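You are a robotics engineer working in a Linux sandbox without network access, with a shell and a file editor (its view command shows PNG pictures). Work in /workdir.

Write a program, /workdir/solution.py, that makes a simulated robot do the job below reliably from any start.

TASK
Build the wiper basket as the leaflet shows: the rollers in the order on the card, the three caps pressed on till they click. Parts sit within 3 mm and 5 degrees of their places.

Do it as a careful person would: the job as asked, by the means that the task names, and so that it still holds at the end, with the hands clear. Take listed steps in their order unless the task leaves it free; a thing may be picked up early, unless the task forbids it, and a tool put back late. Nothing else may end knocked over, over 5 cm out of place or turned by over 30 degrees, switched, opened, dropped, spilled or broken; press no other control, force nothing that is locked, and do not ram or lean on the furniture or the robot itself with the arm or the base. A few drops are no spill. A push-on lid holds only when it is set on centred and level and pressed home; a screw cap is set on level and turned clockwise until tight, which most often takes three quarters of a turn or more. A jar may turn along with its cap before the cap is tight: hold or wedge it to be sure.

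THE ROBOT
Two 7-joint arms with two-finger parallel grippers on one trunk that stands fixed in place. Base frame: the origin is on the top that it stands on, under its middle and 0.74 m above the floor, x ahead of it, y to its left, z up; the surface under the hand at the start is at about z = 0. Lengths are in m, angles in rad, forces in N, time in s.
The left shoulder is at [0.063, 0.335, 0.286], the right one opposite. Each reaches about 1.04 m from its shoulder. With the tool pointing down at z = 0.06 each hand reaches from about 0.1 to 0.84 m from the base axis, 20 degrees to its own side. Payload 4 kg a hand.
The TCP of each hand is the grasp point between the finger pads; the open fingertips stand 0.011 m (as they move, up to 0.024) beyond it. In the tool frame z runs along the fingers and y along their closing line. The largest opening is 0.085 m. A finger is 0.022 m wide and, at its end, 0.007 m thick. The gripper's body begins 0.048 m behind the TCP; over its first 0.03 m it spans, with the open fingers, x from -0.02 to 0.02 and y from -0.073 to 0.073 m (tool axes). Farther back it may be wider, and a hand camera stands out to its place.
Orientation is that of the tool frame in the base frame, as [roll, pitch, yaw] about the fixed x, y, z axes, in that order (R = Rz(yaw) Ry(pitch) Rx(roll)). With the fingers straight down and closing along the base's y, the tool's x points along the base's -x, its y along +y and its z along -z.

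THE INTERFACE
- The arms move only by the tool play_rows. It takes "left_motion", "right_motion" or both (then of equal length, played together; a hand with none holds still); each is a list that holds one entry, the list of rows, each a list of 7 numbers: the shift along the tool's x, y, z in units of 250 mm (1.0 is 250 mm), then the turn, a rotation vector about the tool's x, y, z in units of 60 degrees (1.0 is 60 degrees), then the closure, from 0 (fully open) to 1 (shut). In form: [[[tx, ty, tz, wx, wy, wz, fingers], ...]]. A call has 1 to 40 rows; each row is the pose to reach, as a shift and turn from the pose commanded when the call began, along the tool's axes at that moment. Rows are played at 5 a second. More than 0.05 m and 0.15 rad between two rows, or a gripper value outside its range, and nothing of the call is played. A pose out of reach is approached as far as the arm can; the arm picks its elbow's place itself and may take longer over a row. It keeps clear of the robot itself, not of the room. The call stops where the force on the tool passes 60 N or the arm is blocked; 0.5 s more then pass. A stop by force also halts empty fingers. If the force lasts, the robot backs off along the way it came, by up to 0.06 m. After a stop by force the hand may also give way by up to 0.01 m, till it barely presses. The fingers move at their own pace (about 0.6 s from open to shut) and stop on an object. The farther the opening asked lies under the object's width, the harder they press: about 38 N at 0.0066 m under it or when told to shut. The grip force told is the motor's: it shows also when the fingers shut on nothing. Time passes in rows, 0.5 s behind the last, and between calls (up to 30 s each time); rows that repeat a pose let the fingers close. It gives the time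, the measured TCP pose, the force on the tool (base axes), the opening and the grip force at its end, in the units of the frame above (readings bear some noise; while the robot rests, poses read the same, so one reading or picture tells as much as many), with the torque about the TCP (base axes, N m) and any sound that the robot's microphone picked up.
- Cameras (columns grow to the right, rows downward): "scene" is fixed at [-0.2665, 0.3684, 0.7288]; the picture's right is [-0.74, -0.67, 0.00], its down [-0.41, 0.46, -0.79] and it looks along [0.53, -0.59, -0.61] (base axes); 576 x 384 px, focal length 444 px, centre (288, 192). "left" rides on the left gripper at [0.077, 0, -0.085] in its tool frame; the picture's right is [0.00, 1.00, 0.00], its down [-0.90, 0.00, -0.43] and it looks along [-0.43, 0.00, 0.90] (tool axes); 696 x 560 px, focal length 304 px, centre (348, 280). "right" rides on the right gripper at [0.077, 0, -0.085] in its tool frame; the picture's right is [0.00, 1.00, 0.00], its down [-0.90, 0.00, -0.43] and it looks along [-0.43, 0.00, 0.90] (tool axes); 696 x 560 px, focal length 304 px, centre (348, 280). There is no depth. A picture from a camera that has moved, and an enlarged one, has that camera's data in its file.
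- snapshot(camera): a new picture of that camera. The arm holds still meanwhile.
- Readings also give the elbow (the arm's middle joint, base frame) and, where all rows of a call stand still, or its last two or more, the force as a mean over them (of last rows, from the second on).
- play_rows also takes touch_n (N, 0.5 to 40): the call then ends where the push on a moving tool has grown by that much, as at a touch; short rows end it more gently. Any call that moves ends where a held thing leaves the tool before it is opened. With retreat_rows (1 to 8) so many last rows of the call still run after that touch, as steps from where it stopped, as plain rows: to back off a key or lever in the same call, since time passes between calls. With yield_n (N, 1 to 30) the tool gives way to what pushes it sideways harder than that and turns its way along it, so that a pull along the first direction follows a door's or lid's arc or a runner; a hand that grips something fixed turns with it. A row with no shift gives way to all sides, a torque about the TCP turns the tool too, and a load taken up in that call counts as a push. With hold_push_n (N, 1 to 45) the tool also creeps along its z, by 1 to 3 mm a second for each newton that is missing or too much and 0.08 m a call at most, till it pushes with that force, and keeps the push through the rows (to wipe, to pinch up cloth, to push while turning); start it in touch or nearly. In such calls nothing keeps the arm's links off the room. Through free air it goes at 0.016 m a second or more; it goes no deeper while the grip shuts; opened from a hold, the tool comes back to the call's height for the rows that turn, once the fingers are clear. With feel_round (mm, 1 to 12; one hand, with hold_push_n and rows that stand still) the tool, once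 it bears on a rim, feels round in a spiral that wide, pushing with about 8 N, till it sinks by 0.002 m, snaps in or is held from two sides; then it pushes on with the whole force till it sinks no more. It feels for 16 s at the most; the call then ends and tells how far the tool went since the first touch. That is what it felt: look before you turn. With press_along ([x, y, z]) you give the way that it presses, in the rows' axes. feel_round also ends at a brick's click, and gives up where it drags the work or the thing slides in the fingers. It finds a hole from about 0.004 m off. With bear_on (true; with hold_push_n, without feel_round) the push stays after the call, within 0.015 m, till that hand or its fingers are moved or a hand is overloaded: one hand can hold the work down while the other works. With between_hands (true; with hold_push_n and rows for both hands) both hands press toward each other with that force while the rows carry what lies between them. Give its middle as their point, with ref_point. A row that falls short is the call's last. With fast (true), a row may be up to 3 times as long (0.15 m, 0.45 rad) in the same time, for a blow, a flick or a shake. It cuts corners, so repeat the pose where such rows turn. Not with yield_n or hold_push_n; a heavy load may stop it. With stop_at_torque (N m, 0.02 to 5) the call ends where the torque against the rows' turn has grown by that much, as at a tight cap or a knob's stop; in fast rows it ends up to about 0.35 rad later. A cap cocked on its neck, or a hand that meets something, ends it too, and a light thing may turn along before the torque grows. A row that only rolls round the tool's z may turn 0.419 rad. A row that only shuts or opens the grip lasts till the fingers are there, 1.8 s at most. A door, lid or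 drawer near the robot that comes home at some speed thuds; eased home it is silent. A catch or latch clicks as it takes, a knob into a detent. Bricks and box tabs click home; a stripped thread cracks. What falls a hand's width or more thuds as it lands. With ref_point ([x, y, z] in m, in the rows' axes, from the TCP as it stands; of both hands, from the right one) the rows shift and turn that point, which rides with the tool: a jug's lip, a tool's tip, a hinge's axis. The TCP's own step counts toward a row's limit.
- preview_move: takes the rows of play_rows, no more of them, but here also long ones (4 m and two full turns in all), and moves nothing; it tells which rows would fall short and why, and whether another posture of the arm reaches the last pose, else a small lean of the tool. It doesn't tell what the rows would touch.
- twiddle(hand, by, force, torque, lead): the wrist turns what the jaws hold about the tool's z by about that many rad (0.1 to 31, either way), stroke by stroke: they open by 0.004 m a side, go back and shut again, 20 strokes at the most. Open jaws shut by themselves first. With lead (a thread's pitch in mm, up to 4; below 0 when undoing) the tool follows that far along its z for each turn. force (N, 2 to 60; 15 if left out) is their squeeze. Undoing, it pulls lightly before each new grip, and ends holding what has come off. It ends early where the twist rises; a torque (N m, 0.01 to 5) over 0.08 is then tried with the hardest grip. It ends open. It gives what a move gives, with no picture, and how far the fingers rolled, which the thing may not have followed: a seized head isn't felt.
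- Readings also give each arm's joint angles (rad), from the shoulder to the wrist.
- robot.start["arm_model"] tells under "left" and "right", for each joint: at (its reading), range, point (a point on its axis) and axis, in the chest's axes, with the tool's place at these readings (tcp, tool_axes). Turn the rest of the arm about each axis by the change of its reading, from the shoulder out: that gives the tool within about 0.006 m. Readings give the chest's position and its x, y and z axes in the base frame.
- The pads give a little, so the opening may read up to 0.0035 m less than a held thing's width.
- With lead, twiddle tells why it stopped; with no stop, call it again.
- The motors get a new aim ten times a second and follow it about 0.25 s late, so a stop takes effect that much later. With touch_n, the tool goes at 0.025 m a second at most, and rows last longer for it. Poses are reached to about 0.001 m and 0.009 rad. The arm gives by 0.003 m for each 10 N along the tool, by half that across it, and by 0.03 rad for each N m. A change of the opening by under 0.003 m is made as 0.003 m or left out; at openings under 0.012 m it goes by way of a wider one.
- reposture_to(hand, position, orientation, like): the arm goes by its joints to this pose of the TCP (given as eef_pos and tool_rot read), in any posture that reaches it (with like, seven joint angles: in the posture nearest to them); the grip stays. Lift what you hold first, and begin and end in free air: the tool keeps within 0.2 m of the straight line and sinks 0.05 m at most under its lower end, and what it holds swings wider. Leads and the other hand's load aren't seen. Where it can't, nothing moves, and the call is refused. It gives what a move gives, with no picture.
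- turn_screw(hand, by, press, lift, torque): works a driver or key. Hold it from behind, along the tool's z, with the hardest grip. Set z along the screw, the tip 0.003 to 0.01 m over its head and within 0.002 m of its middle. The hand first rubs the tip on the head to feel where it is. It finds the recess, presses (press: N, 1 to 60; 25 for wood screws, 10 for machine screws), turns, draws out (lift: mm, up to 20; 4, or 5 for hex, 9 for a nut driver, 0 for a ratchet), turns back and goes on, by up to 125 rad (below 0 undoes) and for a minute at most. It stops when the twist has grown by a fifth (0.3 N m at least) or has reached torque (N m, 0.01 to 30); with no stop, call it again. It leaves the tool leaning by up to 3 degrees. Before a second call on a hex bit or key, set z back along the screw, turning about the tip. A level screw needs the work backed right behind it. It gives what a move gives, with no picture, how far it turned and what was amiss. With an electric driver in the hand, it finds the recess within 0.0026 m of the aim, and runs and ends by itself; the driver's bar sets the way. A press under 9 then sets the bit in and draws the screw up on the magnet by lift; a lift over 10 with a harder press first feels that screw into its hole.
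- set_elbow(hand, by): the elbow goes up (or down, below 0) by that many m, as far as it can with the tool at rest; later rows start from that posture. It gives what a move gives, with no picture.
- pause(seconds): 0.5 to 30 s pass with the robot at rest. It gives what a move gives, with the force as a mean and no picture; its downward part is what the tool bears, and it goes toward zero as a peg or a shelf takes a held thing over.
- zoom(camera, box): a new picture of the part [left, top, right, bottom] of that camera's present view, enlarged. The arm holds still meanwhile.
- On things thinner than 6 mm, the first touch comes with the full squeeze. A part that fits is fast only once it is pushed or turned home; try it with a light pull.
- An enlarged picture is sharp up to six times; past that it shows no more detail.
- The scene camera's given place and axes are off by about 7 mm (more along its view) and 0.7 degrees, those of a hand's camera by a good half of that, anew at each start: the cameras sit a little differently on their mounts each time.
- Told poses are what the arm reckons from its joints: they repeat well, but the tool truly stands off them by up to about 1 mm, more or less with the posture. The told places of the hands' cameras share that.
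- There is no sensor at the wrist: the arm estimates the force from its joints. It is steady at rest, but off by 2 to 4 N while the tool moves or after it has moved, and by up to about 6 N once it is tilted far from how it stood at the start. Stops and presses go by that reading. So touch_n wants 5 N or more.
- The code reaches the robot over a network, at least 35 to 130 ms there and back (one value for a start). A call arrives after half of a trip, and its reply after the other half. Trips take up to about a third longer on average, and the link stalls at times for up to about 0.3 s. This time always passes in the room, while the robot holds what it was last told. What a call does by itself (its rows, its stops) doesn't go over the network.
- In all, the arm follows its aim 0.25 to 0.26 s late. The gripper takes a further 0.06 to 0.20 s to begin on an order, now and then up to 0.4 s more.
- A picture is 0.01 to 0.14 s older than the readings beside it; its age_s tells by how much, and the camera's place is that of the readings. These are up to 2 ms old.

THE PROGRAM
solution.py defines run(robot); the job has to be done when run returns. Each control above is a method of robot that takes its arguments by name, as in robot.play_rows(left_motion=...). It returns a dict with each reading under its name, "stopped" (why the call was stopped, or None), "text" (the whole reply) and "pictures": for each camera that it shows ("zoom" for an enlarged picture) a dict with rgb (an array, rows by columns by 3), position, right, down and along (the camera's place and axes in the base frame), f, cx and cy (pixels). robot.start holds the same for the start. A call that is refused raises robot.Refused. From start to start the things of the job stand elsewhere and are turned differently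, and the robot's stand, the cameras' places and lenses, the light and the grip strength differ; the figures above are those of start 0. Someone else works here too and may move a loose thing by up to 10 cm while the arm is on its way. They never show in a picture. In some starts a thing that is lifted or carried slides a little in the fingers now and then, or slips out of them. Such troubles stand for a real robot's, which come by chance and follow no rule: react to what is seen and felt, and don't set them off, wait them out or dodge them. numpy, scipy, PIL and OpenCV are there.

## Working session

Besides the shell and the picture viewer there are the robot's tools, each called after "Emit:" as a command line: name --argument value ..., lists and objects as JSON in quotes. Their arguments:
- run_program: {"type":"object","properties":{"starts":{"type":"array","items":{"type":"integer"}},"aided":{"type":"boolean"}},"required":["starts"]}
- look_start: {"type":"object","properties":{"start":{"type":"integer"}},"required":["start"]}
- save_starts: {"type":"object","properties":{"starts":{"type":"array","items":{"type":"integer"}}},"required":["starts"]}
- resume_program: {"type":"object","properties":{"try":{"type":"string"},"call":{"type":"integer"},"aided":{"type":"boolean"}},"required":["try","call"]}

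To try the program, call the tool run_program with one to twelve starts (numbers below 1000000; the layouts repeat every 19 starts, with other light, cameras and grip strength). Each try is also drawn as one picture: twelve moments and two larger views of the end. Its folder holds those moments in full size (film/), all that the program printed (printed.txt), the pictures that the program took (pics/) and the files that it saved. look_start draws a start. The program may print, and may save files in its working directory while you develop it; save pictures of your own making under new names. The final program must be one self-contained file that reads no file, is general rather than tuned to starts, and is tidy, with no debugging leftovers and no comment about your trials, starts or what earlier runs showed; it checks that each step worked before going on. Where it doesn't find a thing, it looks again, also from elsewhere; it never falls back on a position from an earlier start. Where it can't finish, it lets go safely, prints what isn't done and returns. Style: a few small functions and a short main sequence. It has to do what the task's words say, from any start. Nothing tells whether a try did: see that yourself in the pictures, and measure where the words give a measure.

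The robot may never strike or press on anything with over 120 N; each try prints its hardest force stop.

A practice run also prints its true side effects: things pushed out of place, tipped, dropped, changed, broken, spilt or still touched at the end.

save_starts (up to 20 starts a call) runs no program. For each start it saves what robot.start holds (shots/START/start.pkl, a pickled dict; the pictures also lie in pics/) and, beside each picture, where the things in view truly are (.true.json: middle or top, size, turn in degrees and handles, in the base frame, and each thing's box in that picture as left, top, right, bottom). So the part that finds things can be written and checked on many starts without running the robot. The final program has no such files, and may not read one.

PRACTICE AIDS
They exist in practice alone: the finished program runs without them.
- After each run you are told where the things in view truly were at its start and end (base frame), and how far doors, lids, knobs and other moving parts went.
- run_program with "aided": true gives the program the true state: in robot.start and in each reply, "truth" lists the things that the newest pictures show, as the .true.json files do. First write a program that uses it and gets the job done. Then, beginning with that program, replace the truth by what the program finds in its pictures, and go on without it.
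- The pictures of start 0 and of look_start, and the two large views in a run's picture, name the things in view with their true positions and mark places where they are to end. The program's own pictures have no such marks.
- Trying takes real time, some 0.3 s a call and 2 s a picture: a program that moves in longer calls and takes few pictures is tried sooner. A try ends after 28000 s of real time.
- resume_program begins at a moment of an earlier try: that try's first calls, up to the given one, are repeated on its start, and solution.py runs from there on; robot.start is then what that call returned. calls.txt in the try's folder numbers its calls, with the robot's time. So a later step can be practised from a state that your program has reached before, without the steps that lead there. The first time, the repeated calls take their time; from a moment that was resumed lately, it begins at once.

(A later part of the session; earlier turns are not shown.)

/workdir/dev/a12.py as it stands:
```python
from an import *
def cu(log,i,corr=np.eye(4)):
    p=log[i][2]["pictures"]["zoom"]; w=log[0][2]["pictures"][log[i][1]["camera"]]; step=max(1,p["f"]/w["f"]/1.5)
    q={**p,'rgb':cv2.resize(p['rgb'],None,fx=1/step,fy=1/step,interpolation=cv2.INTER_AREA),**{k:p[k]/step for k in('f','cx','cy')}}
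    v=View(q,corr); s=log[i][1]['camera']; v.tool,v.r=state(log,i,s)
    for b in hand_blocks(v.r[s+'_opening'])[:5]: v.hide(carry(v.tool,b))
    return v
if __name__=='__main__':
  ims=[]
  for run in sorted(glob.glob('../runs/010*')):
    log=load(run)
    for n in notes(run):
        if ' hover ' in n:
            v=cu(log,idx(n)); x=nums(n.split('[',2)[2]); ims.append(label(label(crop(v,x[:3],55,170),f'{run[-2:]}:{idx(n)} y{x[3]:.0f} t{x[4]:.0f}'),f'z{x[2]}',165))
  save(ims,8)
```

```bash
cd /workdir/dev; cat src/c_view.py src/d_arm.py
```

```text
# ---------------------------------------------------------------- pictures

def blurred(rgb, blur):
    return cv2.GaussianBlur(np.float32(rgb), (0, 0), blur)


def edge_field(rgb):
    """Per pixel the edge's strength (0 to 1) times the cosine and sine of twice its normal's angle."""
    smooth = blurred(rgb, 0.7)
    gx, gy = cv2.Scharr(smooth, -1, 1, 0) / 32, cv2.Scharr(smooth, -1, 0, 1) / 32
    field = np.dstack([(gx * gx - gy * gy).mean(2), (2 * gx * gy).mean(2)])
    size = np.sqrt(norm(field, axis=2, keepdims=True)) + 1e-3
    return field / (size * (size + 8))


def stencil(outline, step):
    """An outline seen from above, as a small edge field."""
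    half = int(abs(outline[..., :2]).max() / step) + 4
    field, cells = np.zeros((2 * half + 1, 2 * half + 1, 2)), (outline[:, 0, 1::-1] / step).round().astype(int)
    np.add.at(field, tuple(cells.T + half), across(*(outline[:, 1] - outline[:, 0])[:, :2].T))
    return cv2.GaussianBlur(field, (0, 0), 1) / len(outline)


def across(dx, dy):
    """The edge field's value for a full edge along that direction."""
    return np.stack([dy * dy - dx * dx, -2 * dx * dy], -1) / (dx * dx + dy * dy + 1e-18)[..., None]


def sample(image, pixels):
    flat = pixels.reshape(-1, pixels.shape[-2], 2).astype(np.float32)
    return np.float32(cv2.remap(image, flat, None, cv2.INTER_LINEAR)).reshape(pixels.shape[:-1] + image.shape[2:])


class View:
    """A picture together with the pose of its camera."""

    def __init__(self, picture, correction=np.eye(4)):
        self.rgb = np.ascontiguousarray(picture['rgb'])
        self.told = pose(picture['position'])
        self.told[:3, :3] = np.array([picture[axis] for axis in ('right', 'down', 'along')]).T
        self.camera = self.told @ correction
        self.f, self.centre = picture['f'], np.array([picture['cx'], picture['cy']]) - 0.5
        self.clear = np.ones(self.rgb.shape[:2], np.uint8)

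    def project(self, points):
        local = (points - place(self.camera)) @ self.camera[:3, :3]
        return self.f * local[..., :2] / np.maximum(local[..., 2:], 1e-3) + self.centre

    def at_height(self, pixels, z):
        rays = np.c_[(pixels - self.centre) / self.f, np.ones(len(pixels))] @ self.camera[:3, :3].T
        return place(self.camera) + rays * (z - self.camera[2, 3]) / np.minimum(rays[:, 2:], -1e-3)

    def hide(self, corners):
        """Marks what a convex body covers."""
        hull = cv2.convexHull(self.project(corners.reshape(-1, 3)).round().astype(np.int32))
        cv2.fillConvexPoly(self.clear, hull, 0)

    def shows(self, points):
        return sample(self.clear, self.project(points))

    def colours(self, points):
        return sample(self.rgb, self.project(points))

    @lru_cache(maxsize=1)
    def edges(self):
        return edge_field(self.rgb)

    @cached_property
    def bare(self):
        """Where the picture shows the bare green table."""
        red, green, blue = cv2.split(blurred(self.rgb, 1))
        excess = (2 * green - red - blue) / (green + 20)
        usual = np.median(np.append(excess[excess > 0.07], 0.15))
        return cv2.erode((excess > 0.55 * usual) * self.clear, np.ones((3, 3)))

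    def match(self, outline, poses):
        """How well the unhidden outline lies on the picture's edges (-1 to 1), for each pose."""
        pixels, ahead = (self.project(carry(poses, outline[:, k])) for k in (0, 1))
        agreement = (sample(self.edges(), pixels) * across(*np.moveaxis(ahead - pixels, -1, 0))).sum(-1)
        weight = sample(self.clear, pixels)
        return (agreement * weight).sum(-1) / np.maximum(weight.sum(-1), 0.35 * len(outline))

    def fit(self, outline, guess, shift, depth=0.0, yaw=0.0, tilt=0.0, rounds=16):
        """The best pose near the guess, and its match. The arguments tell how unsure the guess is."""
        middle = carry(guess, outline[:, 0]).mean(0)
        ray = middle - place(self.camera)
        axes = np.array([[shift, 0, 0], [0, shift, 0], depth * ray / norm(ray)])

        def moved(x):
            return pose(middle + x[..., :3] @ axes, x[..., 3:] * [tilt, tilt, yaw]) @ pose(-middle) @ guess

        random, mean = np.random.default_rng(0), np.zeros(6)
        trials = random.normal(size=(2000, 6))
        for _ in range(rounds):
            merit = self.match(outline, moved(trials)) - 0.002 * (trials ** 2).sum(1)
            best = trials[np.argsort(merit)[-25:]]
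            spread = (best - mean).T @ (best - mean) / len(best)
            mean = best.mean(0)
            trials = random.multivariate_normal(mean, spread, 250)
        return moved(mean), float(self.match(outline, moved(mean)))

    def search(self, kind, centre, reach):
        """What may be parts of a kind within reach of a place."""
        size, z = abs(kind.marks[0][..., :2]).max(), kind.rests + kind.height
        step = 0.0007 + min(kind.rims, default=0.01) / 50
        span = np.arange(-reach - size, reach + size, step)
        grid = np.stack(np.broadcast_arrays(centre[0] + span, centre[1] + span[:, None], z), -1)
        edges = edge_field(self.colours(grid)) * cv2.erode(self.shows(grid), np.ones((5, 5)))[..., None]
        votes = np.max([sum(cv2.filter2D(edges[..., k], -1, pattern[..., k]) for k in (0, 1))
                        for pattern in (stencil(mark, step) for mark in kind.marks)], 0)
        peaks = np.argwhere((votes == cv2.dilate(votes, np.ones((15, 15)))) & (votes > 0.08))
        turns = spun(radians(np.arange(-180, 180, 2)))
        for row, column in sorted(peaks, key=lambda peak: -votes[tuple(peak)])[:30]:
            T = pose(grid[row, column] - [0, 0, kind.height])
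            if kind.details is None:
                yield Part(kind, T, self.match(kind.outline, T))
                continue
            if kind.rims:
                poses = pose(np.outer([-0.025, 0, 0.025], grid[row, column] - place(self.camera)))[:, None] @ T @ turns
            else:
                poses = T @ turns @ pose(np.outer(np.arange(-4, 5), [0.0025, 0, 0]))[:, None]
            poses = poses.reshape(-1, 4, 4)
            matches = self.match(kind.outline, poses)
            for turn in (0, pi)[:1 if kind.rims else 2] if matches.max() > 0.22 else ():
                guess = poses[matches.argmax()] @ spun(turn)
                yield Part(kind, *self.fit(kind.outline, guess, 0.002, 0.005 * bool(kind.rims), 0.03))

# ---------------------------------------------------------------- arms

class Chain:
    """The kinematics of one arm, for many postures at once."""

    def __init__(self, start, side):
        model, chest = start['arm_model'][side], pose(start['chest position'])
        chest[:3, :3] = np.array(start['chest axes']).T
        self.rest, (self.low, self.high) = np.array(model['at']), np.array(model['range']).T
        self.points, self.axes = carry(chest, np.array(model['point'])), np.array(model['axis']) @ chest[:3, :3].T
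        self.tool = pose(model['tcp'])
        self.tool[:3, :3] = np.array(model['tool_axes']).T
        self.tool = chest @ self.tool
        self.foot, self.shoulder = self.points[0] * [1, 1, 0], self.points[1]

    def forward(self, q):
        """The tool's pose, and each joint's point and axis."""
        T, points, axes = pose(np.zeros((len(q), 3))), [], []
        for angle, point, axis in zip((q - self.rest).T, self.points, self.axes):
            points.append(T[:, :3, :3] @ point + place(T))
            axes.append(T[:, :3, :3] @ axis)
            T = T @ pose(point, np.outer(angle, axis)) @ pose(-point)
        return T @ self.tool, np.stack(points, 1), np.stack(axes, 1)

    def crowding(self, q):
        """How far each joint is into the last half radian of its range."""
        return np.maximum(q - self.high + 0.5, 0) + np.minimum(q - self.low - 0.5, 0)

    def inverse(self, goals, q, steps=25, ease=0.0):
        """Postures near q that reach the goals, and whether they do. Ease draws them off the joints' ends."""
        for step in range(steps):
            T, points, axes = self.forward(q)
            error = np.c_[place(goals) - place(T), 0.3 * rotvec_of(goals @ inv(T))]
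            Jt = np.concatenate([np.cross(axes, place(T)[:, None] - points), 0.3 * axes], 2)
            wish = -ease * (step < steps - 8) * (3 * self.crowding(q) + q * [0, 0, 1, 0, 0, 0, 0])
            left = error - np.einsum('nji,nj->ni', Jt, wish)
            change = wish + (Jt @ np.linalg.solve(Jt.swapaxes(1, 2) @ Jt + 1e-4 * np.eye(6), left[..., None]))[..., 0]
            change /= np.maximum(1, abs(change).max(1, keepdims=True) / 0.3)
            q = np.clip(q + change, self.low + 0.06, self.high - 0.06)
        return q, norm(error, axis=1) < 1e-3

    def solve(self, goals):
        """Elbow-up postures for the goals, and whether they reach them."""
        reach = place(goals) - 0.31 * goals[:, :3, 2] - self.shoulder
        q = np.tile([0, 0.6, 0, 1.5, 0, 0, 0.0], (len(goals), 1))
        q[:, 0] = np.arctan2(reach[:, 1], reach[:, 0]) * self.axes[0, 2]
        T, _, axes = self.forward(q)
        wrist = np.stack([np.cross(axes[:, 5], axes[:, 4]), axes[:, 5], axes[:, 4]], 2)
        q[:, 4:] = Rotation.from_matrix(wrist.swapaxes(1, 2) @ (goals @ inv(T))[:, :3, :3] @ wrist).as_euler('ZYZ')
        return self.inverse(goals, q, 45, ease=0.15)

    def awkwardness(self, q):
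        """A cost for joints near their ends, a straight wrist, and a wrist near the other arm."""
        wrist = self.forward(q)[1][:, 5]
        near = np.maximum(0.28 - norm((wrist - self.foot * [1, -1, 0])[:, :2], axis=1), 0)
        straight = np.maximum(0.6 - q[:, 5], 0)
        return (12 * (self.crowding(q) ** 2).sum(1) + 2 * q[:, 2] ** 2 + 0.2 * q[:, 4] ** 2
                + 20 * straight ** 2 + 1000 * near ** 2)


class Arm:
    """One arm with its gripper and camera."""

    def __init__(self, robot, side):
        self.robot, self.side, self.chain = robot, side, Chain(robot.start, side)
        self.correction = np.eye(4)      # from the camera's told pose to its true one
        self.closure, self.heard = 0.0, ''
        self.held = None                 # the part in the fingers, with its pose in the tool frame
        self.grasp = None                # how that part was taken
        self.read(robot.start)
        self.lens = View(robot.start['pictures'][side])
        self.mount = inv(self.tool) @ self.lens.told

    def read(self, reply, aim=None):
        """Takes in the readings. The commanded pose is the aim where that was reached, else the measured one."""
        turn = Rotation.from_euler('xyz', reply[self.side + '_tool_rot'])
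        self.tool = self.commanded = pose(reply[self.side + '_eef_pos'], turn.as_rotvec())
        self.joints = np.array(reply[self.side + '_joint angles'])
        self.opening = reply[self.side + '_opening']
        self.force = np.array(reply[self.side + '_wrist_force'])
        self.heard += str(reply.get('heard') or '')
        if aim is not None and not reply['stopped'] and norm(place(aim) - place(self.tool)) < 0.002:
            self.commanded = between(aim, self.tool, 0.25)
        if self.held and self.opening < 0.008:
            self.held = None
            return SLIPPED
        return reply['stopped']

    def rows(self, poses):
        change = inv(self.commanded) @ poses
        rows = np.c_[place(change) / 0.25, rotvec_of(change) / (pi / 3), np.full(len(poses), self.closure)]
        return {self.side + '_motion': [rows.tolist()]}

    def play(self, *goals, **options):
        """Goes through the goals in straight lines. Returns why it stopped short, if it did."""
        path = [self.commanded]
        for goal in goals:
            change = inv(path[-1]) @ goal
            count = 1 + int(max(norm(place(change)) / 0.04, norm(rotvec_of(change)) / 0.115))
            path += list(between(path[-1], goal, np.linspace(0, 1, count + 1)[1:, None]))
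        for first in range(1, len(path), 20):
            poses = np.array(path[first:first + 20])
            try:
                reply = self.robot.play_rows(**self.rows(poses), **options)
            except self.robot.Refused as refusal:
                return str(refusal)
            if stopped := self.read(reply, poses[-1]):
                return stopped
            if 'leant on' in reply['text']:
                return f'the {self.side} arm brushed something'

    def move(self, *goals):
        for path in (goals, goals[-1:]):
            if stopped := self.play(*path):
                raise Trouble(stopped)
            if norm(place(self.tool) - place(goals[-1])) < 0.006:
                return
        raise Trouble(f'the {self.side} arm fell short')

    def push(self, force, **options):
        """Presses straight down on what the hand touches."""
        if 'feel_round' in options:
            options['press_along'] = (-self.commanded[2, :3]).tolist()
        self.play(self.commanded, hold_push_n=force, **options)

    def can_move(self, *goals):
        return 'fall short' not in self.robot.preview_move(**self.rows(np.array(goals)))['text']

    def grip(self, opening, wait=True):
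        """Sets the opening, at once or along with the next move."""
        self.closure = float(np.clip(1 - opening / FULL_OPENING, 0, 1))
        self.held = None
        if wait:
            self.play(self.commanded)

    def above(self, T):
        """The pose at travel height over T, moved off the arm's own column."""
        out = (place(T) - self.chain.foot) * [1, 1, 0]
        shift = out * np.maximum(0, 0.25 / norm(out, axis=-1, keepdims=True) - 1)
        shift[..., 2] = np.maximum(0, TRAVEL_HEIGHT - T[..., 2, 3])
        return pose(shift) @ T

    def rise(self):
        if self.tool[2, 3] < TRAVEL_HEIGHT - 0.01:
            self.move(lifted(self.commanded), self.above(self.commanded))

    def travel(self, posture):
        """Goes to a posture along the joints' direct way, lifted clear of the card and the leaflet."""
        self.rise()
        count = 1 + int(abs(posture - self.joints).max() / 0.4)
        path = self.chain.forward(np.linspace(self.joints, posture, count + 1)[1:])[0]
        path[:-1, 2, 3] = np.maximum(path[:-1, 2, 3], TRAVEL_HEIGHT + 0.04)
        self.move(*path)
        note('drift', (self.joints - posture).round(2))
        if abs(posture - self.joints).max() > 0.3:
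            with suppress(self.robot.Refused):
                self.read(self.robot.reposture_to(
                    hand=self.side, position=place(path[-1]).tolist(), like=posture.tolist(),
                    orientation=Rotation.from_matrix(path[-1][:3, :3]).as_euler('xyz').tolist()), path[-1])

    def park(self):
        """Turns the arm out to its own side."""
        out = np.sign(self.chain.foot[1]) * self.chain.axes[0, 2] * 1.35
        self.travel(np.array([out, 0.05, 0, 1.45, 0, 1.6, self.joints[6].clip(-2.5, 2.5)]))

    def view(self, picture=None):
        view = View(picture or self.robot.snapshot(camera=self.side)['pictures'][self.side], self.correction)
        for block in hand_blocks(self.opening)[:5]:
            view.hide(carry(self.tool, block))
        return view

    def close_up(self, target, radius):
        """A view of the target's surroundings alone: it is finer than a whole picture, and exposed for them."""
        lens, size = self.lens, np.array(self.lens.clear.shape[::-1])
        lens.camera = self.tool @ self.mount @ self.correction
        share = np.clip(2 * radius * lens.f / norm(target - place(lens.camera)) / size[1], 1 / 6, 1)
        corner = np.clip(lens.project(target) - share * size / 2, 0, (1 - share) * size)
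        box = np.r_[corner, corner + share * size].round().tolist()
        picture = self.robot.zoom(camera=self.side, box=box)['pictures']['zoom']
        scale = min(1, 1.5 * lens.f / picture['f'])
        rgb = cv2.resize(picture['rgb'], None, fx=scale, fy=scale, interpolation=cv2.INTER_AREA)
        return self.view({**picture, 'rgb': rgb, **{key: picture[key] * scale for key in ('f', 'cx', 'cy')}})
```

```bash
cd /workdir/dev; cat src/e_bench.py src/f_look.py
```

```text
# ---------------------------------------------------------------- the bench

class Bench:
    """What is known of the table, and where a hand has room on it."""

    def __init__(self):
        self.base = None
        self.sheets = np.inf             # the x at which the card and the leaflet begin
        self.views, self.loose, self.built = [], [], []
        self.chosen, self.failed = np.eye(4), []     # the tool pose last planned for, and those that led to trouble
        self.refuted = []                # the supposed parts that could not be picked up

    def posts(self, spare):
        """Upright cylinders (x, y, radius, top) round all that is in a hand's way."""
        posts = list(STANDS)
        if self.base is not None:
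            posts += [(x, y, 0.004, ROD_TOP) for x, y, _ in carry(self.base, polar(ROD_CIRCLE, THIRDS))]
            posts += [(x, y, 0.012, 0.028) for x, y, _ in carry(self.base, polar(0.063, THIRDS + pi))]
            posts += [(*place(self.base)[:2], 0.077, FIRST_SEAT)]
            posts += [(x, y, 0.028, 0.016) for x, y, _ in carry(self.base, 0.055 * np.sign(PLATE))]
        posts += [post for part in self.loose + self.built for post in part.posts()]
        return np.array([post for post in posts if spare is None or norm(post[:2] - place(spare)[:2]) > 0.008])

    def hazard(self, points, spare=None):
        """A cost for each set of hand points: for nearing known things, and for leaving the room seen to be free."""
        points = points.astype(np.float32)
        x, y, z = np.moveaxis(points, -1, 0)
        room = np.full(len(points), 1.0)
        for px, py, radius, top in self.posts(spare):
            room = np.minimum(room, np.maximum(np.hypot(x - px, y - py) - radius, z - top).min(1))
        cost = 6 * np.clip(1 - room / 0.015, 0, 3) ** 2 + 30 * (room < 0.001) + 100 * (room < -0.005)
        for margin, weight, most in ((0.018, 0.05, 60), (0.004, 2.0, 200)):
            foot = np.stack([x + margin - z * np.tan(CARD_LEAN), y, 0 * z], -1)
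            cost += np.minimum(weight * ((foot[..., 0] > self.sheets) * (z < 0.29) * self.unseen(foot)).sum(1), most)
        return cost + ((0.01 * (z < 0.13) + 0.04 * (z < 0.05) + 0.1 * (z < 0.015)) * self.unseen(points)).sum(1)

    def unseen(self, points):
        """1 for the points behind which no view has shown the bare table."""
        return 1 - np.max([sample(view.bare, view.project(points)) for view in self.views], 0) if self.views else 0

    def has_room_for(self, part):
        """Whether a supposed part is on the table, and not on the base or a mere drawing on the leaflet."""
        off_base = abs(place(inv(self.base) @ part.pose)[:2]).max() > 0.083 and part.gap(self.base) < 0.58
        around = carry(part.pose, polar(0.03, AROUND))
        return off_base and (part.pose[0, 3] < self.sheets or self.unseen(around).mean() < 0.7)

    def doubts(self, part):
        """How often such a part could not be picked up in that place."""
        return sum(old.kind is part.kind and old.gap(part.pose) < 0.012 for old in self.refuted)

    def notice(self, view, centre, reach, kinds):
        """Takes note of the loose parts that a view shows. Of several in one place the likeliest is kept."""
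        def rank(part):
            return part.kind in (RING, SPIDER), part.match - 0.15 * self.doubts(part)

        for kind in kinds:
            for part in view.search(kind, centre, reach):
                if self.has_room_for(part) and looks_right(view, part):
                    rivals = [old for old in self.loose if old.covers(part) or part.covers(old)]
                    if all(rank(part) > rank(old) for old in rivals):
                        self.loose = [old for old in self.loose if old not in rivals] + [part]


def looks_right(view, part):
    """Whether a supposed part has the outline and the colour of its kind."""
    kind = part.kind
    if kind in (RING, SPIDER):
        return part.match > 0.55
    if view.shows(carry(part.pose, polar(0.017, AROUND, kind.height))).min() < 1:
        return False
    return kind is standing_kind(view, part) if kind.rims else lies_there(view, part)


def standing_kind(view, part):
    """The kind of roller or cap whose end face this looks like, if any."""
    core, bore, face, beside = (view.colours(carry(part.pose, polar(radius, AROUND, part.kind.height))) + 1
                                for radius in (0.002, 0.004, 0.0075, 0.017))
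    if np.percentile([bore @ BLUE, face @ BLUE], 70, axis=1).max() > 30 + max(0, np.median(beside @ BLUE)):
        return None if part.match < 0.55 else CAP if core.mean() > face.mean() else UPENDED_CAP
    even = evenness(face) > 0.8
    core, face, beside = np.median([core, face, beside], 1)
    contrast = face.mean() / beside.mean()
    if not (even and is_grey(face)):
        return None
    limit = 1.68 if not is_grey(beside) else 0.97 if beside.min() > 253 else 0.89    # on the table, or on a tray
    if face[1] < 150 or (contrast < limit and face[1] < 248):
        return BLACK if part.match > 0.47 else None
    least = 0.35 if contrast < 1.15 else 0.55        # on a bright tray only the bore has an edge
    return WHITE if part.match > least and core.mean() < 0.62 * face.mean() else None


def lies_there(view, part):
    """Whether a supposed part on its side shows its ribs and ends, and its colour between them."""
    kind = part.kind
    ridge = kind.details[abs(kind.details[:, 0, 1]) < 0.7 * kind.height]
    body = view.colours(carry(part.pose, ridge[:, 0] * [0.75, 1, 1])) + 1
    colour = np.median(body, 0)
    if part.match < 0.28 or view.match(ridge, part.pose) < 0.23 or evenness(body) < 0.37:
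        return False
    if kind in CAP.fallen:
        return part.match > 0.45 and colour @ BLUE > 45
    return is_grey(colour) and (colour[1] > 125 if kind in WHITE.fallen else colour[1] < 85)


def evenness(colours):
    return np.divide(*np.percentile(colours.mean(1), [15, 85]))


def is_grey(colour):
    red, green, blue = colour
    return -0.3 < (2 * green - red - blue) / green < 0.1 and abs(red - blue) < 0.3 * green


def assess(arm, bench, goals, openings, spare=None):
    """For each tool pose the cost of coming down on it (infinite if out of reach), and the posture above it."""
    tops, lows = arm.above(goals), lifted(goals)
    points = np.array([hand_points(opening) for opening in np.ravel(openings)])
    path = [(tops + lows) / 2, lows, goals]
    postures, works = arm.chain.solve(tops)
    q, strain = postures, arm.chain.awkwardness(postures)
    for stage in path:
        q, reached = arm.chain.inverse(stage, q, 10)
        works, strain = works & reached, np.maximum(strain, arm.chain.awkwardness(q))
    hazard = np.max([bench.hazard(carry(stage, points), spare) for stage in path[::2]], 0)
    repeats = sum(norm((goals - failed) * [1, 1, 1, 15], axis=(1, 2)) < 0.6 for failed in bench.failed)
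    return np.where(works, strain + hazard + 4 * repeats + 0.5 * abs(postures - arm.joints).max(1), np.inf), postures



# ---------------------------------------------------------------- looking

def go_above(arm, bench, goals, openings=FULL_OPENING, spare=None, tolls=0):
    """Travels to above the best of the tool poses and returns its index."""
    costs, postures = assess(arm, bench, goals, openings, spare)
    for index in np.argsort(costs + tolls)[:6]:
        note('plan', costs[index], index, (costs + tolls)[index])
        aloft = goals[index][2, 3] > TRAVEL_HEIGHT - 0.001
        if costs[index] > (20 if aloft else 100):
            continue
        bench.chosen = goals[index]
        arm.travel(postures[index])
        if aloft or arm.can_move(lifted(goals[index]), goals[index]):
            return index
    raise Trouble('out of reach')


def look(arm, bench, target, lean, distance, yaws=AROUND):
    """A view from about that distance, with the target in its middle."""
    tools = spun(yaws) @ leaning(radians(lean))
    cameras = tools @ arm.mount
    go_above(arm, bench, arm.above(pose(target - place(cameras) - distance * cameras[:, :3, 2]) @ tools))
    return arm.view()


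def base_in(view, centre, reach):
    found = max(view.search(BASE, centre, reach), key=lambda part: part.match, default=None)
    return found.pose if found and found.match > 0.38 else None


def find_base(arms, bench):
    for arm in arms:
        if (base := base_in(arm.view(arm.robot.start['pictures'][arm.side]), place(arm.tool), 0.5)) is not None:
            return base
    for arm in arms:
        arm.park()
    for arm in arms:
        for share in (0.3, 1.3):
            target = arm.chain.foot * share + [0.25, 0, 0]
            if (base := base_in(look(arm, bench, target, 13, 0.46), target, 0.4)) is not None:
                return base
        arm.park()
    raise Trouble('the base is nowhere to be seen')


def dot_order(colours):
    """The indices of the red, the yellow and the green one among three colours."""
    likeness = colours @ np.array([[1, -1, 0], [0.5, 0.5, -1], [-1, 1, 0]]).T
    return max(permutations(range(3)), key=lambda order: likeness[order, range(3)].sum())


def calibrate(arm, bench):
    """Measures the base and the camera's true mounting from several sides. Returns the rods: red, yellow, green."""
    sights, sides = [], ((-75, 40, 1), (-45, 13, -1), (0, 13, 1), (0, 40, -1), (45, 13, 1), (75, 40, -1))
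    for aside, (heading, lean, side) in product((0.055, -0.13, 0.16), sides):
        with suppress(Trouble):
            target = place(bench.base) + polar(aside * side, radians(heading + 90), 0.05)
            bench.views.append(look(arm, bench, target, lean, 0.33, radians(heading + np.arange(-20, 21, 10))))
            view = arm.close_up(place(bench.base) + [0, 0, 0.05], 0.14)
            if (base := base_in(view, place(bench.base), 0.04)) is not None:
                base, match = view.fit(BASE.outline, base, 0.001, 0.003, 0.01, 0.015, rounds=30)
                note('base', place(base), rotvec_of(base), match)
                sights.append((view, view.project(carry(base, BASE.outline[:, 0]))))
        if len(sights) == 6:
            break
    if len(sights) < 4:
        raise Trouble('the base could not be measured')

    def misfit(x):
        arm.correction, bench.base = pose(x[:3], x[3:6]), spun(x[6], [*x[7:], 0])
        for view in bench.views + [view for view, _ in sights]:
            view.camera = view.told @ arm.correction
        return np.ravel([view.project(carry(bench.base, BASE.outline[:, 0])) - pixels for view, pixels in sights])

    guess = np.r_[np.zeros(6), yaw_of(bench.base), place(bench.base)[:2]]
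    x = least_squares(misfit, guess, loss='soft_l1', f_scale=0.3, x_scale=0.001).x
    note('calibration', x, misfit(x).reshape(len(sights), -1).std(1))
    dots = carry(bench.base, polar(0.066, THIRDS, 0.0135))
    order = dot_order(np.median([view.colours(dots) for view, _ in sights], 0))
    return [bench.base @ pose(polar(ROD_CIRCLE, THIRDS[k])) for k in order]


def card_in(view):
    """The card's pose, found from its yellow dot."""
    red, green, blue = cv2.split(blurred(view.rgb, 1))
    _, _, sizes, middles = cv2.connectedComponentsWithStats((np.minimum(red, green) - blue > 60).astype(np.uint8))
    spots = view.at_height(middles[1:][sizes[1:, cv2.CC_STAT_AREA] > 30], SHEET[2, 3]) * [1, 1, 0]
    for spot in spots[:20]:
        poses = (spun(radians(np.arange(-60, 61, 2)), spot)[:, None] @ pose(np.outer(COLUMNS, [0, 1, 0]))).reshape(-1, 4, 4)
        matches = view.match(CARD, poses)
        if matches.max() > 0.3:
            card, match = view.fit(CARD, poses[matches.argmax()], 0.003, 0.006, 0.03, 0.02)
            note('card', place(card), yaw_of(card), match)
            if match > 0.5:
                return card


def read_card(arm, bench):
    """The rollers from the bottom up for the red, the yellow and the green rod."""
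    card = next((card for view in bench.views[::-1] if (card := card_in(view)) is not None), None)
    heights = np.array([0, 0.039, 0.098, 0.139, 0.199])
    cells = carry(SHEET, np.stack(np.broadcast_arrays(heights, COLUMNS[:, None], 0), -1))
    for aside in (-0.25, 0.0, 0.25, -0.5, 0.5):
        target = place(bench.base) + [0.25, aside, 0.1] if card is None else place(card @ pose([0.06, aside / 5, 0.1]))
        view = look(arm, bench, target, 40, 0.35, radians(np.arange(-45, 46, 15)))
        if (card := card_in(view)) is None or view.shows(carry(card, cells)).min() < 1:
            continue
        colours = view.colours(carry(card, cells))
        tiers = colours[dot_order(colours[:, 0]), 1:].mean(2).reshape(3, 2, 2)
        note('cells', tiers.ravel().round())
        if (tiers.min(2) < 0.6 * tiers.max(2)).all():
            bench.sheets = min(carry(card, np.array([[-0.016, 0.1, 0], [-0.016, -0.1, 0]]))[:, 0])
            return np.where(tiers < tiers.mean(2, keepdims=True), BLACK, WHITE).reshape(3, 4)
    raise Trouble('the card could not be read')


def survey(arm, bench, target, wanted=None, yaws=AROUND):
    """Looks down on a place and takes note of what lies there. A wanted kind is looked for fallen over, too."""
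    with suppress(Trouble):
        bench.views.append(look(arm, bench, target, 13, 0.42 if wanted else 0.46, yaws))
        bench.notice(bench.views[-1], place(bench.views[-1].camera), 0.3, UPRIGHT)
        if wanted:
            view = arm.close_up(target, 0.14)
            view.hide(carry(bench.base, polar(0.057, AROUND, np.array([[FIRST_SEAT], [ROD_TOP]]))))
            bench.notice(view, target, 0.17, UPRIGHT + wanted.fallen)
    note('loose', ' '.join('%s(%.0f,%.0f)%.2f' % (''.join(w[0] for w in p.kind.name.split()[:2]), *(1000 * place(p.pose)[:2]), p.match) for p in bench.loose))


def candidates(arm, bench, kind):
    """Loose parts of that kind, the likeliest first. The table is searched while no likely one is known."""
    def likeliest(most_doubts):
        known = [part for part in bench.loose if part.kind in (kind, *kind.fallen) and bench.doubts(part) < most_doubts]
        return min(known, key=lambda part: (bench.doubts(part), part.kind is not kind, part.gap(bench.base)), default=None)

    for tile in TILES:
        while part := likeliest(3):
            yield part
        survey(arm, bench, place(bench.base) + tile, kind)
    while part := likeliest(6):
        yield part
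    raise Trouble(f'no further {kind.name} is to be found')
```

```bash
cd /workdir/dev; cat src/g_job.py wrap.py
```

```text
# ---------------------------------------------------------------- handling

def confirm(arm, bench, part, close):
    """Measures a loose part anew from above."""
    kind, unsure = part.kind, 0.0015 if close else 0.003
    view = arm.close_up(place(part.pose), 0.08)
    part.pose, part.match = view.fit(kind.outline, part.pose, unsure, depth=0.003 * (kind in (RING, SPIDER)),
                                     yaw=0.04 * (kind.details is not None))
    note('confirm', kind.name, close, place(part.pose), yaw_of(part.pose), part.match)
    if not (part.match > (0.3 if kind.rims else 0.2) if close else looks_right(view, part)):
        raise Trouble(f'the {kind.name} is not where it was')


def pick(arm, bench, part):
    """Takes hold of a loose part."""
    kind = part.kind
    tools, widths, tolls, _ = map(np.array, zip(*kind.grasps))
    gapes = widths + (0.006 if kind is RING else 0.011)
    arm.grip(FULL_OPENING, wait=False)
    index = go_above(arm, bench, part.pose @ tools, gapes, part.pose, tolls)
    confirm(arm, bench, part, close=False)
    arm.grip(gapes[index], wait=False)
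    arm.move(lifted(part.pose @ tools[index]))
    confirm(arm, bench, part, close=True)
    goal = part.pose @ tools[index]
    if arm.play(raised(goal, 0.05), goal, touch_n=10):
        if norm(place(arm.tool) - place(goal)) > 0.008:
            raise Trouble(f'something is in the way of the {kind.name}')
        arm.move(raised(arm.tool, 0.001))
    arm.grip(0)
    note('gripped', arm.opening, arm.force)
    if not -0.0035 < arm.opening - widths[index] < (0.0025 if kind.rims else 0.007):
        arm.grip(gapes[index])
        raise Trouble(f'the fingers missed the {kind.name}')
    arm.held, arm.grasp = Part(kind, inv(arm.tool) @ part.pose), kind.grasps[index]


def set_down(arm, bench):
    """Sets the held part on a bare spot where it is easy to take again, tumbled if the grasp serves for that."""
    tool, gape = TUMBLED if arm.grasp.tumbles else inv(arm.held.pose), arm.grasp.width + 0.016
    spots = place(bench.base) + [(x, y, 0) for x in np.arange(-0.2, 0.1, 0.04) for y in np.arange(-0.4, 0.41, 0.04)]
    patch = np.concatenate([polar(radius, AROUND, 0.003) for radius in (0.015, 0.035, 0.055)])
    crowding = bench.hazard(spots[:, None] + patch) + 3 * norm(spots - place(arm.tool), axis=1)
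    seats = spun(AROUND[::2], spots[np.argsort(crowding)[:20], None]).reshape(-1, 4, 4)
    tolls = np.repeat(np.sort(crowding)[:20], 12) + assess(arm, bench, seats @ SLANTED, 0.035)[0].clip(0, 30)
    goal = seats[go_above(arm, bench, seats @ tool, gape, tolls=tolls)] @ tool
    arm.move(lifted(goal))
    arm.play(raised(goal, -0.008), touch_n=8)
    note('set down', arm.grasp.tumbles, place(goal), place(arm.tool) - place(goal), arm.force)
    arm.grip(gape)


def aim(arm, bench, held, entry):
    """Hovers beside the rods and sees both them and the held part. Returns the entry as measured."""
    kind, goal = held.kind, raised(entry, 0.012) @ inv(held.pose)
    back = goal[:3, 0] * [1, 1, 0]
    arm.move(pose(-0.025 * back / norm(back)) @ goal)
    view, turned = arm.view(), kind.details is not None
    outline = np.concatenate(kind.gripped or [kind.outline])
    unsure = np.array([0.001, 0.002, 0.02 * turned, 0.02 * (kind is not CAP)])
    firm, slid = (view.fit(outline, arm.tool @ held.pose, *(scale * unsure), rounds=25) for scale in (1, 4))
    found, match = slid if slid[1] > firm[1] + 0.1 else firm
    base, seen = view.fit(np.concatenate([BASE.outline, ROD_TIPS, ROD_TIPS]), bench.base, 0.0006)
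    change = inv(arm.tool @ held.pose) @ found
    note('aim', match, (1000 * place(change)).round(1), np.degrees(rotvec_of(change)).round(1), 'base', seen, (1000 * (place(base) - place(bench.base)))[:2].round(2), arm.opening, 'fits', firm[1], slid[1])
    if match < 0.35:
        raise Trouble(f'the {kind.name} sits badly in the fingers')
    held.pose = inv(arm.tool) @ found
    return base @ inv(bench.base) @ entry


def put(arm, bench, seat):
    """Threads the held part onto its rod or rods, lowers it to its seat and lets go."""
    held, kind, gape = arm.held, arm.held.kind, arm.grasp.width + 0.008
    seats = seat @ spun(AROUND if kind.details is None else THIRDS)
    short = 0.058 - (seat @ inv(held.pose) @ pose([0, 0, PINCH]))[2, 3]    # lower down the rod would meet the camera
    short *= short > 0.004
    arm.rise()
    seat = seats[go_above(arm, bench, raised(seats, short) @ inv(held.pose), gape, seat)]
    entry = aim(arm, bench, held, raised(seat, ROD_TOP - seat[2, 3]))
    lowest = raised(entry, seat[2, 3] - ROD_TOP + (short or -0.006)) @ inv(held.pose)

    def foot():
        return (arm.tool @ held.pose)[2, 3]

    arm.move(raised(entry, 0.004) @ inv(held.pose))
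    touched = arm.play(lowest, touch_n=12)
    note('lowered', (1000 * (place(arm.tool @ held.pose) - place(seat))).round(1), short, bool(touched))
    if arm.held and foot() > seat[2, 3] + short + 0.005:
        arm.push(10, feel_round=3)
        note('felt', (1000 * (place(arm.tool @ held.pose) - place(seat))).round(1))
        touched = arm.play(pose((place(arm.tool) - place(lowest)) * [1, 1, 0]) @ lowest, touch_n=15)
        note('lowered', (1000 * (place(arm.tool @ held.pose) - place(seat))).round(1), short, bool(touched))
    if foot() > (seat[2, 3] + short + 0.005 if arm.held else ROD_TOP - 0.005):
        raise Trouble(f'the {kind.name} did not go down to its seat')
    felt = touched and arm.held
    arm.grip(gape)
    with suppress(Trouble):
        arm.rise()
    if not felt:
        match = arm.close_up(place(seat), 0.08).fit(kind.outline, seat, 0.0007)[1]
        note('seated', match)
        if match < 0.25:
            raise Trouble(f'the {kind.name} is not to be seen on its seat')
    bench.built.append(Part(kind, seat))


def take(arm, bench, part):
    """Picks a part up, and keeps the books of the loose ones."""
    try:
        pick(arm, bench, part)
    except Trouble:
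        bench.refuted.append(part)
        raise
    finally:
        bench.loose.remove(part)


def mount(arm, bench, kind, seat):
    """Brings one part to its seat. One that lay on its side or will not go on is set down and taken anew."""
    arm.heard, tries, parts = '', 0, candidates(arm, bench, kind)
    for _ in range(24):
        part = None if arm.held else next(parts)
        try:
            if part:
                take(arm, bench, part)
            tries = 1 if part else tries + 1
            if arm.held.kind is kind and tries <= 2:
                return put(arm, bench, seat)
            set_down(arm, bench)
        except Trouble as trouble:
            note('TROUBLE', str(trouble)[:100])
            if str(trouble) != SLIPPED:
                bench.failed.append(bench.chosen)
        if not arm.held:
            spot = place(part.pose if part in bench.refuted else arm.tool @ pose([0, 0, PINCH])) * [1, 1, 0]
            with suppress(Trouble):
                arm.rise()
                arm.grip(FULL_OPENING, wait=False)
                survey(arm, bench, spot, kind)
    raise Trouble(f'the next {kind.name} could not be put in place')


def press(arm, bench, seat):
    """Presses a cap home with the closed fingertips, harder and harder until it clicks."""
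    goals = raised(seat, CAP.height) @ spun(AROUND, [0, 0, 0.0245 - PINCH]) @ leaning(0)
    arm.grip(0, wait=False)
    goal = goals[go_above(arm, bench, goals, 0.0, seat)]
    arm.move(raised(goal, 0.01))
    arm.play(raised(goal, -0.006), touch_n=6)
    for force in (30, 45, 45):
        arm.push(force)
        note('press', force, (1000 * (place(arm.tool) - place(goal))).round(1), arm.force, arm.heard)
        if 'snap' in arm.heard:
            break
    else:
        arm.play(*(raised(goal, -depth) for depth in np.arange(0.002, 0.017, 0.002)))    # the arm gives: about 55 N
        note('press hard', arm.force, arm.heard)
    arm.rise()
    return 'snap' in arm.heard


# ---------------------------------------------------------------- the job

def steps(rods, order, base):
    """The parts and their seats, in the leaflet's order."""
    def tier(first, foot):
        for level in (0, 1):
            for rod, rollers in zip(rods, order):
                yield rollers[first + level], raised(rod, foot + level * rollers[first].height)

    return [*tier(0, FIRST_SEAT), (RING, raised(base, 0.080)), *tier(2, 0.086), (SPIDER, raised(base, 0.146)),
            *((CAP, raised(rod, 0.152)) for rod in rods)]


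def build(arm, bench):
    rods = calibrate(arm, bench)
    for aside in (0.27, 0, -0.3):
        survey(arm, bench, place(bench.base) + [-0.08, aside, 0], yaws=radians(np.arange(-30, 31, 15)))
    order = read_card(arm, bench)
    note([[k.name[0] for k in r] for r in order], [place(r).round(3) for r in rods])
    for kind, seat in steps(rods, order, bench.base):
        mount(arm, bench, kind, seat)
        if kind is CAP and not press(arm, bench, seat):
            print('Not done: a cap is on its rod but was not heard to click.')
    note('DONE')


def run(robot):
    arms, bench = [Arm(robot, side) for side in ('left', 'right')], Bench()
    try:
        bench.base = find_base(arms, bench)
        arms.sort(key=lambda arm: norm(arm.chain.foot - place(bench.base)))
        arms[1].park()
        build(arms[0], bench)
    except (Trouble, robot.Refused) as trouble:
        print(f'Not done: {trouble}. Only the first {len(bench.built)} of the 17 parts are on the base.')
    with suppress(Trouble):
        if arms[0].held:
            set_down(arms[0], bench)
        arms[0].park()

import pickle as _pk, time as _tm, traceback as _tb
INJECT = False
class _Disk(list):
    f = None
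    def append(s, e):
        s.f = s.f or open('log.pkl', 'wb'); _pk.dump(e, s.f); s.f.flush(); list.append(s, (e[0], 0, 0, e[3]))
class _Log:
    def __init__(s, robot):
        s._r, s.start, s.Refused, s.log = robot, robot.start, robot.Refused, _Disk()
        s.inject, s.fuse, s.had = INJECT, None, False
        s.rng = np.random.default_rng(int(robot.start['pictures']['left']['rgb'].sum())); s.left = 5
        s.log.append(('start', {}, s._strip(robot.start), 0))
    def _drop(s, kw):
        key = next(k for k in kw if k.endswith('_motion')); rows = np.array(kw[key][0]); side = key[:-7]
        if s.fuse is not None and (len(kw) > 1 or rows[0, 6] < 1): s.fuse = None
        if s.fuse is not None:
            if s.fuse < len(rows):
                rows = np.r_[rows[:s.fuse + 1], rows[[s.fuse] * 3]]; rows[max(0, s.fuse - 1):, 6] = 0.3; s.fuse = None
                s._r.play_rows(**{key: [rows.tolist()]}); s._r.pause(seconds=1)
                r = s._r.play_rows(**{key: [[[0] * 6 + [1]]]}); note('INJECTED', r[side + '_eef_pos']); return r
            s.fuse -= len(rows)
        r = s._r.play_rows(**kw); has = rows[-1, 6] == 1 and r[side + '_opening'] > 0.01
        if has and not s.had and s.left and s.rng.random() < (0.45 if r[side + '_opening'] < 0.022 else 0.22):
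            s.fuse = int(s.rng.integers(2, 14)); s.left -= 1
        s.had = has
        return r
    def _strip(s, r):
        r = dict(r)
        if r.get('pictures'):
            r['pictures'] = {k: {**p, 'rgb': cv2.imencode('.png', p['rgb'])[1].tobytes()} for k, p in r['pictures'].items()}
        return r
    def __getattr__(s, name):
        def call(**kw):
            t = _tm.time()
            try: r = s._drop(kw) if name == 'play_rows' and s.inject else getattr(s._r, name)(**kw)
            except s.Refused as e:
                s.log.append((name, kw, str(e), _tm.time() - t)); note('refused', name, e); raise
            s.log.append((name, kw, s._strip(r), _tm.time() - t))
            if (r.get('stopped') and 'as much as was asked' not in r['stopped']) or r.get('heard'): note('  EVENT', name, r.get('t'), r.get('heard', ''), str(r.get('stopped'))[:100])
            return r
        return call
_run = run
def run(robot):
    global _ROBOT
    _ROBOT = r = _Log(robot); t = _tm.time()
    try: _run(r)
    except Exception as e: note(_tb.format_exc()); print('EXC', repr(e)[:100])
    print('done', any('DONE' in n for n in _NOTES), 'injected', sum('INJECTED' in n for n in _NOTES), 'set down', sum('set down' in n for n in _NOTES), 'troubles', sum('TROUBLE' in n for n in _NOTES), 'MB', __import__('resource').getrusage(0).ru_maxrss // 1024)
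_NOTES = []
def note(*a):
    _NOTES.append(' '.join(map(str, [f'[{len(_ROBOT.log) - 1}]', *[np.round(x, 4) if isinstance(x, (np.ndarray, float, np.floating)) else x for x in a]])))
    open('notes.txt', 'a').write(_NOTES[-1] + '\n')
np.set_printoptions(suppress=True, linewidth=200)
```

```bash
cd /workdir/dev; cat pl3.py; cat pl.py | head -60; cat show.sh; cat v1.py; ls ../runs | tail -15; grep -n "TROUBLE\|EVENT" ../runs/018_start204/notes.txt | head -30
```

```text
from pl import *
log,b,arm=bench_at('../runs/016_start124',312)
def top(kind,T,n=6):
    tools,w,tolls,tum=map(np.array,zip(*kind.grasps)); c=assess(arm,b,T@tools,w+.011,T)[0]; return ' '.join('%d:%.0f'%(k,c[k]) for k in np.argsort(c+tolls)[:n])
for p in ((.0567,.258),(.069,.409),(.072,.174),(.14,.335),(.02,.27),(0,.4),(.1,.08)): print(p,top(CAP,pose([*p,0])))
for p in ((.0567,.258),(.069,.409),(.14,.335),(.1,.08)):
    tools=spun(AROUND)@leaning(radians(13)); cams=tools@arm.mount; G=arm.above(pose([*p,0]-place(cams)-.42*cams[:,:3,2])@tools); c=assess(arm,b,G,FULL_OPENING)[0]; k=c.argmin(); print(p,k,np.sort(c)[:3],place(G[k]@arm.mount))
log,b,arm=bench_at('../runs/016_start177',312)
print(top(WHITE.fallen[0],spun(1.5,[.228,.352,.004])))
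from a12 import *
class R:
    Refused=Exception
    def __init__(s,log): s.start=log[0][2]
def bench_at(run,upto):
    log=load(run); N=notes(run); corr,base=corr_of(run); b=Bench(); b.base=base
    b.sheets=next(nums(n.split('card')[1])[0] for n in N[::-1] if ' card ' in n)-0.016
    ci=next(idx(n) for n in N if 'calibration' in n)
    ids=[i for i in range(1,ci+1) if log[i][0]=='snapshot' and log[i-1][0]!='snapshot']+[idx(n) for n in N if ' loose ' in n and idx(n)<upto]
    side=log[ids[-1]][1]['camera']
    b.views=[view_at(log,i,corr) for i in ids if log[i][0]=='snapshot' and log[i][1]['camera']==side]
    arm=Arm(R(log),side); arm.read(next(e[2] for e in log[upto::-1] if 'left_eef_pos' in e[2]))
    return log,b,arm
if __name__=='__main__':
    log,b,arm=bench_at('../runs/009_start63',308)
    b.built=[Part(WHITE,raised(b.base@pose(polar(ROD_CIRCLE,a)),.106)) for a in THIRDS]+[Part(RING,raised(b.base,.08)),Part(SPIDER,raised(b.base,.146))]
    print(place(b.base),np.degrees(yaw_of(b.base)),b.sheets)
    T=pose([.4568,.2424,0]); goals=T@CAP.grasps; P=hand_points(.029)
    for c,k,q in sorted(plans(arm,b,goals,.029,T,CAP.tolls),key=lambda x:x[1]):
        p=carry(goals[k],P); x,y,z=p.T; room=min((np.maximum(np.hypot(x-a,y-bb)-r,z-t)).min() for a,bb,r,t in b.posts(T))
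        foot=np.c_[x+.015-z*np.tan(CARD_LEAN),y,0*z]; d=(foot[:,0]-b.sheets)*(z<.29)*b.unseen(foot[None].astype(np.float32))[0]
        print(k,'yaw',k%24*15,'cost %.1f'%c,'haz %.1f'%b.hazard(p[None],T)[0],'awk %.1f'%arm.chain.awkwardness(q[None])[0],'room %.0f'%(1000*room),'depth %.0f n %d'%(1000*d.max(),(d>0).sum()))
#!/bin/bash
awk -v a=$2 -v b=$3 '{i=substr($1,2)+0} i>=a && i<=b && $2!="drift"' /workdir/runs/$1/notes.txt | sed -E 's/(plan [0-9]+)[0-9.]* ([0-9]+).*/\1 \2/; s/ +/ /g' | cut -c1-${4:-150}
from a12 import *
def shots(run,P,lo,hi,n,half=.05):
    log=load(run); corr,base=corr_of(run); out=[]
    for i in range(lo,min(hi,len(log))):
        if log[i][0] in('snapshot','zoom'):
            v=cu(log,i,corr) if log[i][0]=='zoom' else view_at(log,i,corr); p=v.project(np.array(P))
            if v.shows(np.array([P]))[0]>0: out.append((norm(p-v.centre)/v.f,i,log[i][0][0],v))
    return [label(crop(v,P,int(v.f*half/norm(P-place(v.camera))),200),f'{run[-2:]}:{i}{m}') for _,i,m,v in sorted(out,key=lambda o:o[0])[:n]]
if __name__=='__main__':
    save(shots('../runs/017_start76',[.12,.16,.04],360,376,4)+shots('../runs/017_start89',[.151,-.263,.012],160,460,5)+shots('../runs/017_start90',[.437,0,.014],387,460,3,.08),6)
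017_start88
017_start89
017_start90
018_start200
018_start201
018_start202
018_start203
018_start204
018_start205
018_start206
018_start207
018_start208
018_start209
018_start210
018_start211
78:[116] TROUBLE the fingers missed the black roller
150:[255]   EVENT play_rows 488.6 thud stopped in row 6 (left hand): the held thing left the tool; the commanded pose is now the measured o
151:[255] TROUBLE the part slipped from the fingers
161:[258] TROUBLE out of reach
171:[262] TROUBLE out of reach
181:[266] TROUBLE out of reach
279:[344] TROUBLE out of reach
289:[349] TROUBLE out of reach
299:[353] TROUBLE out of reach
```

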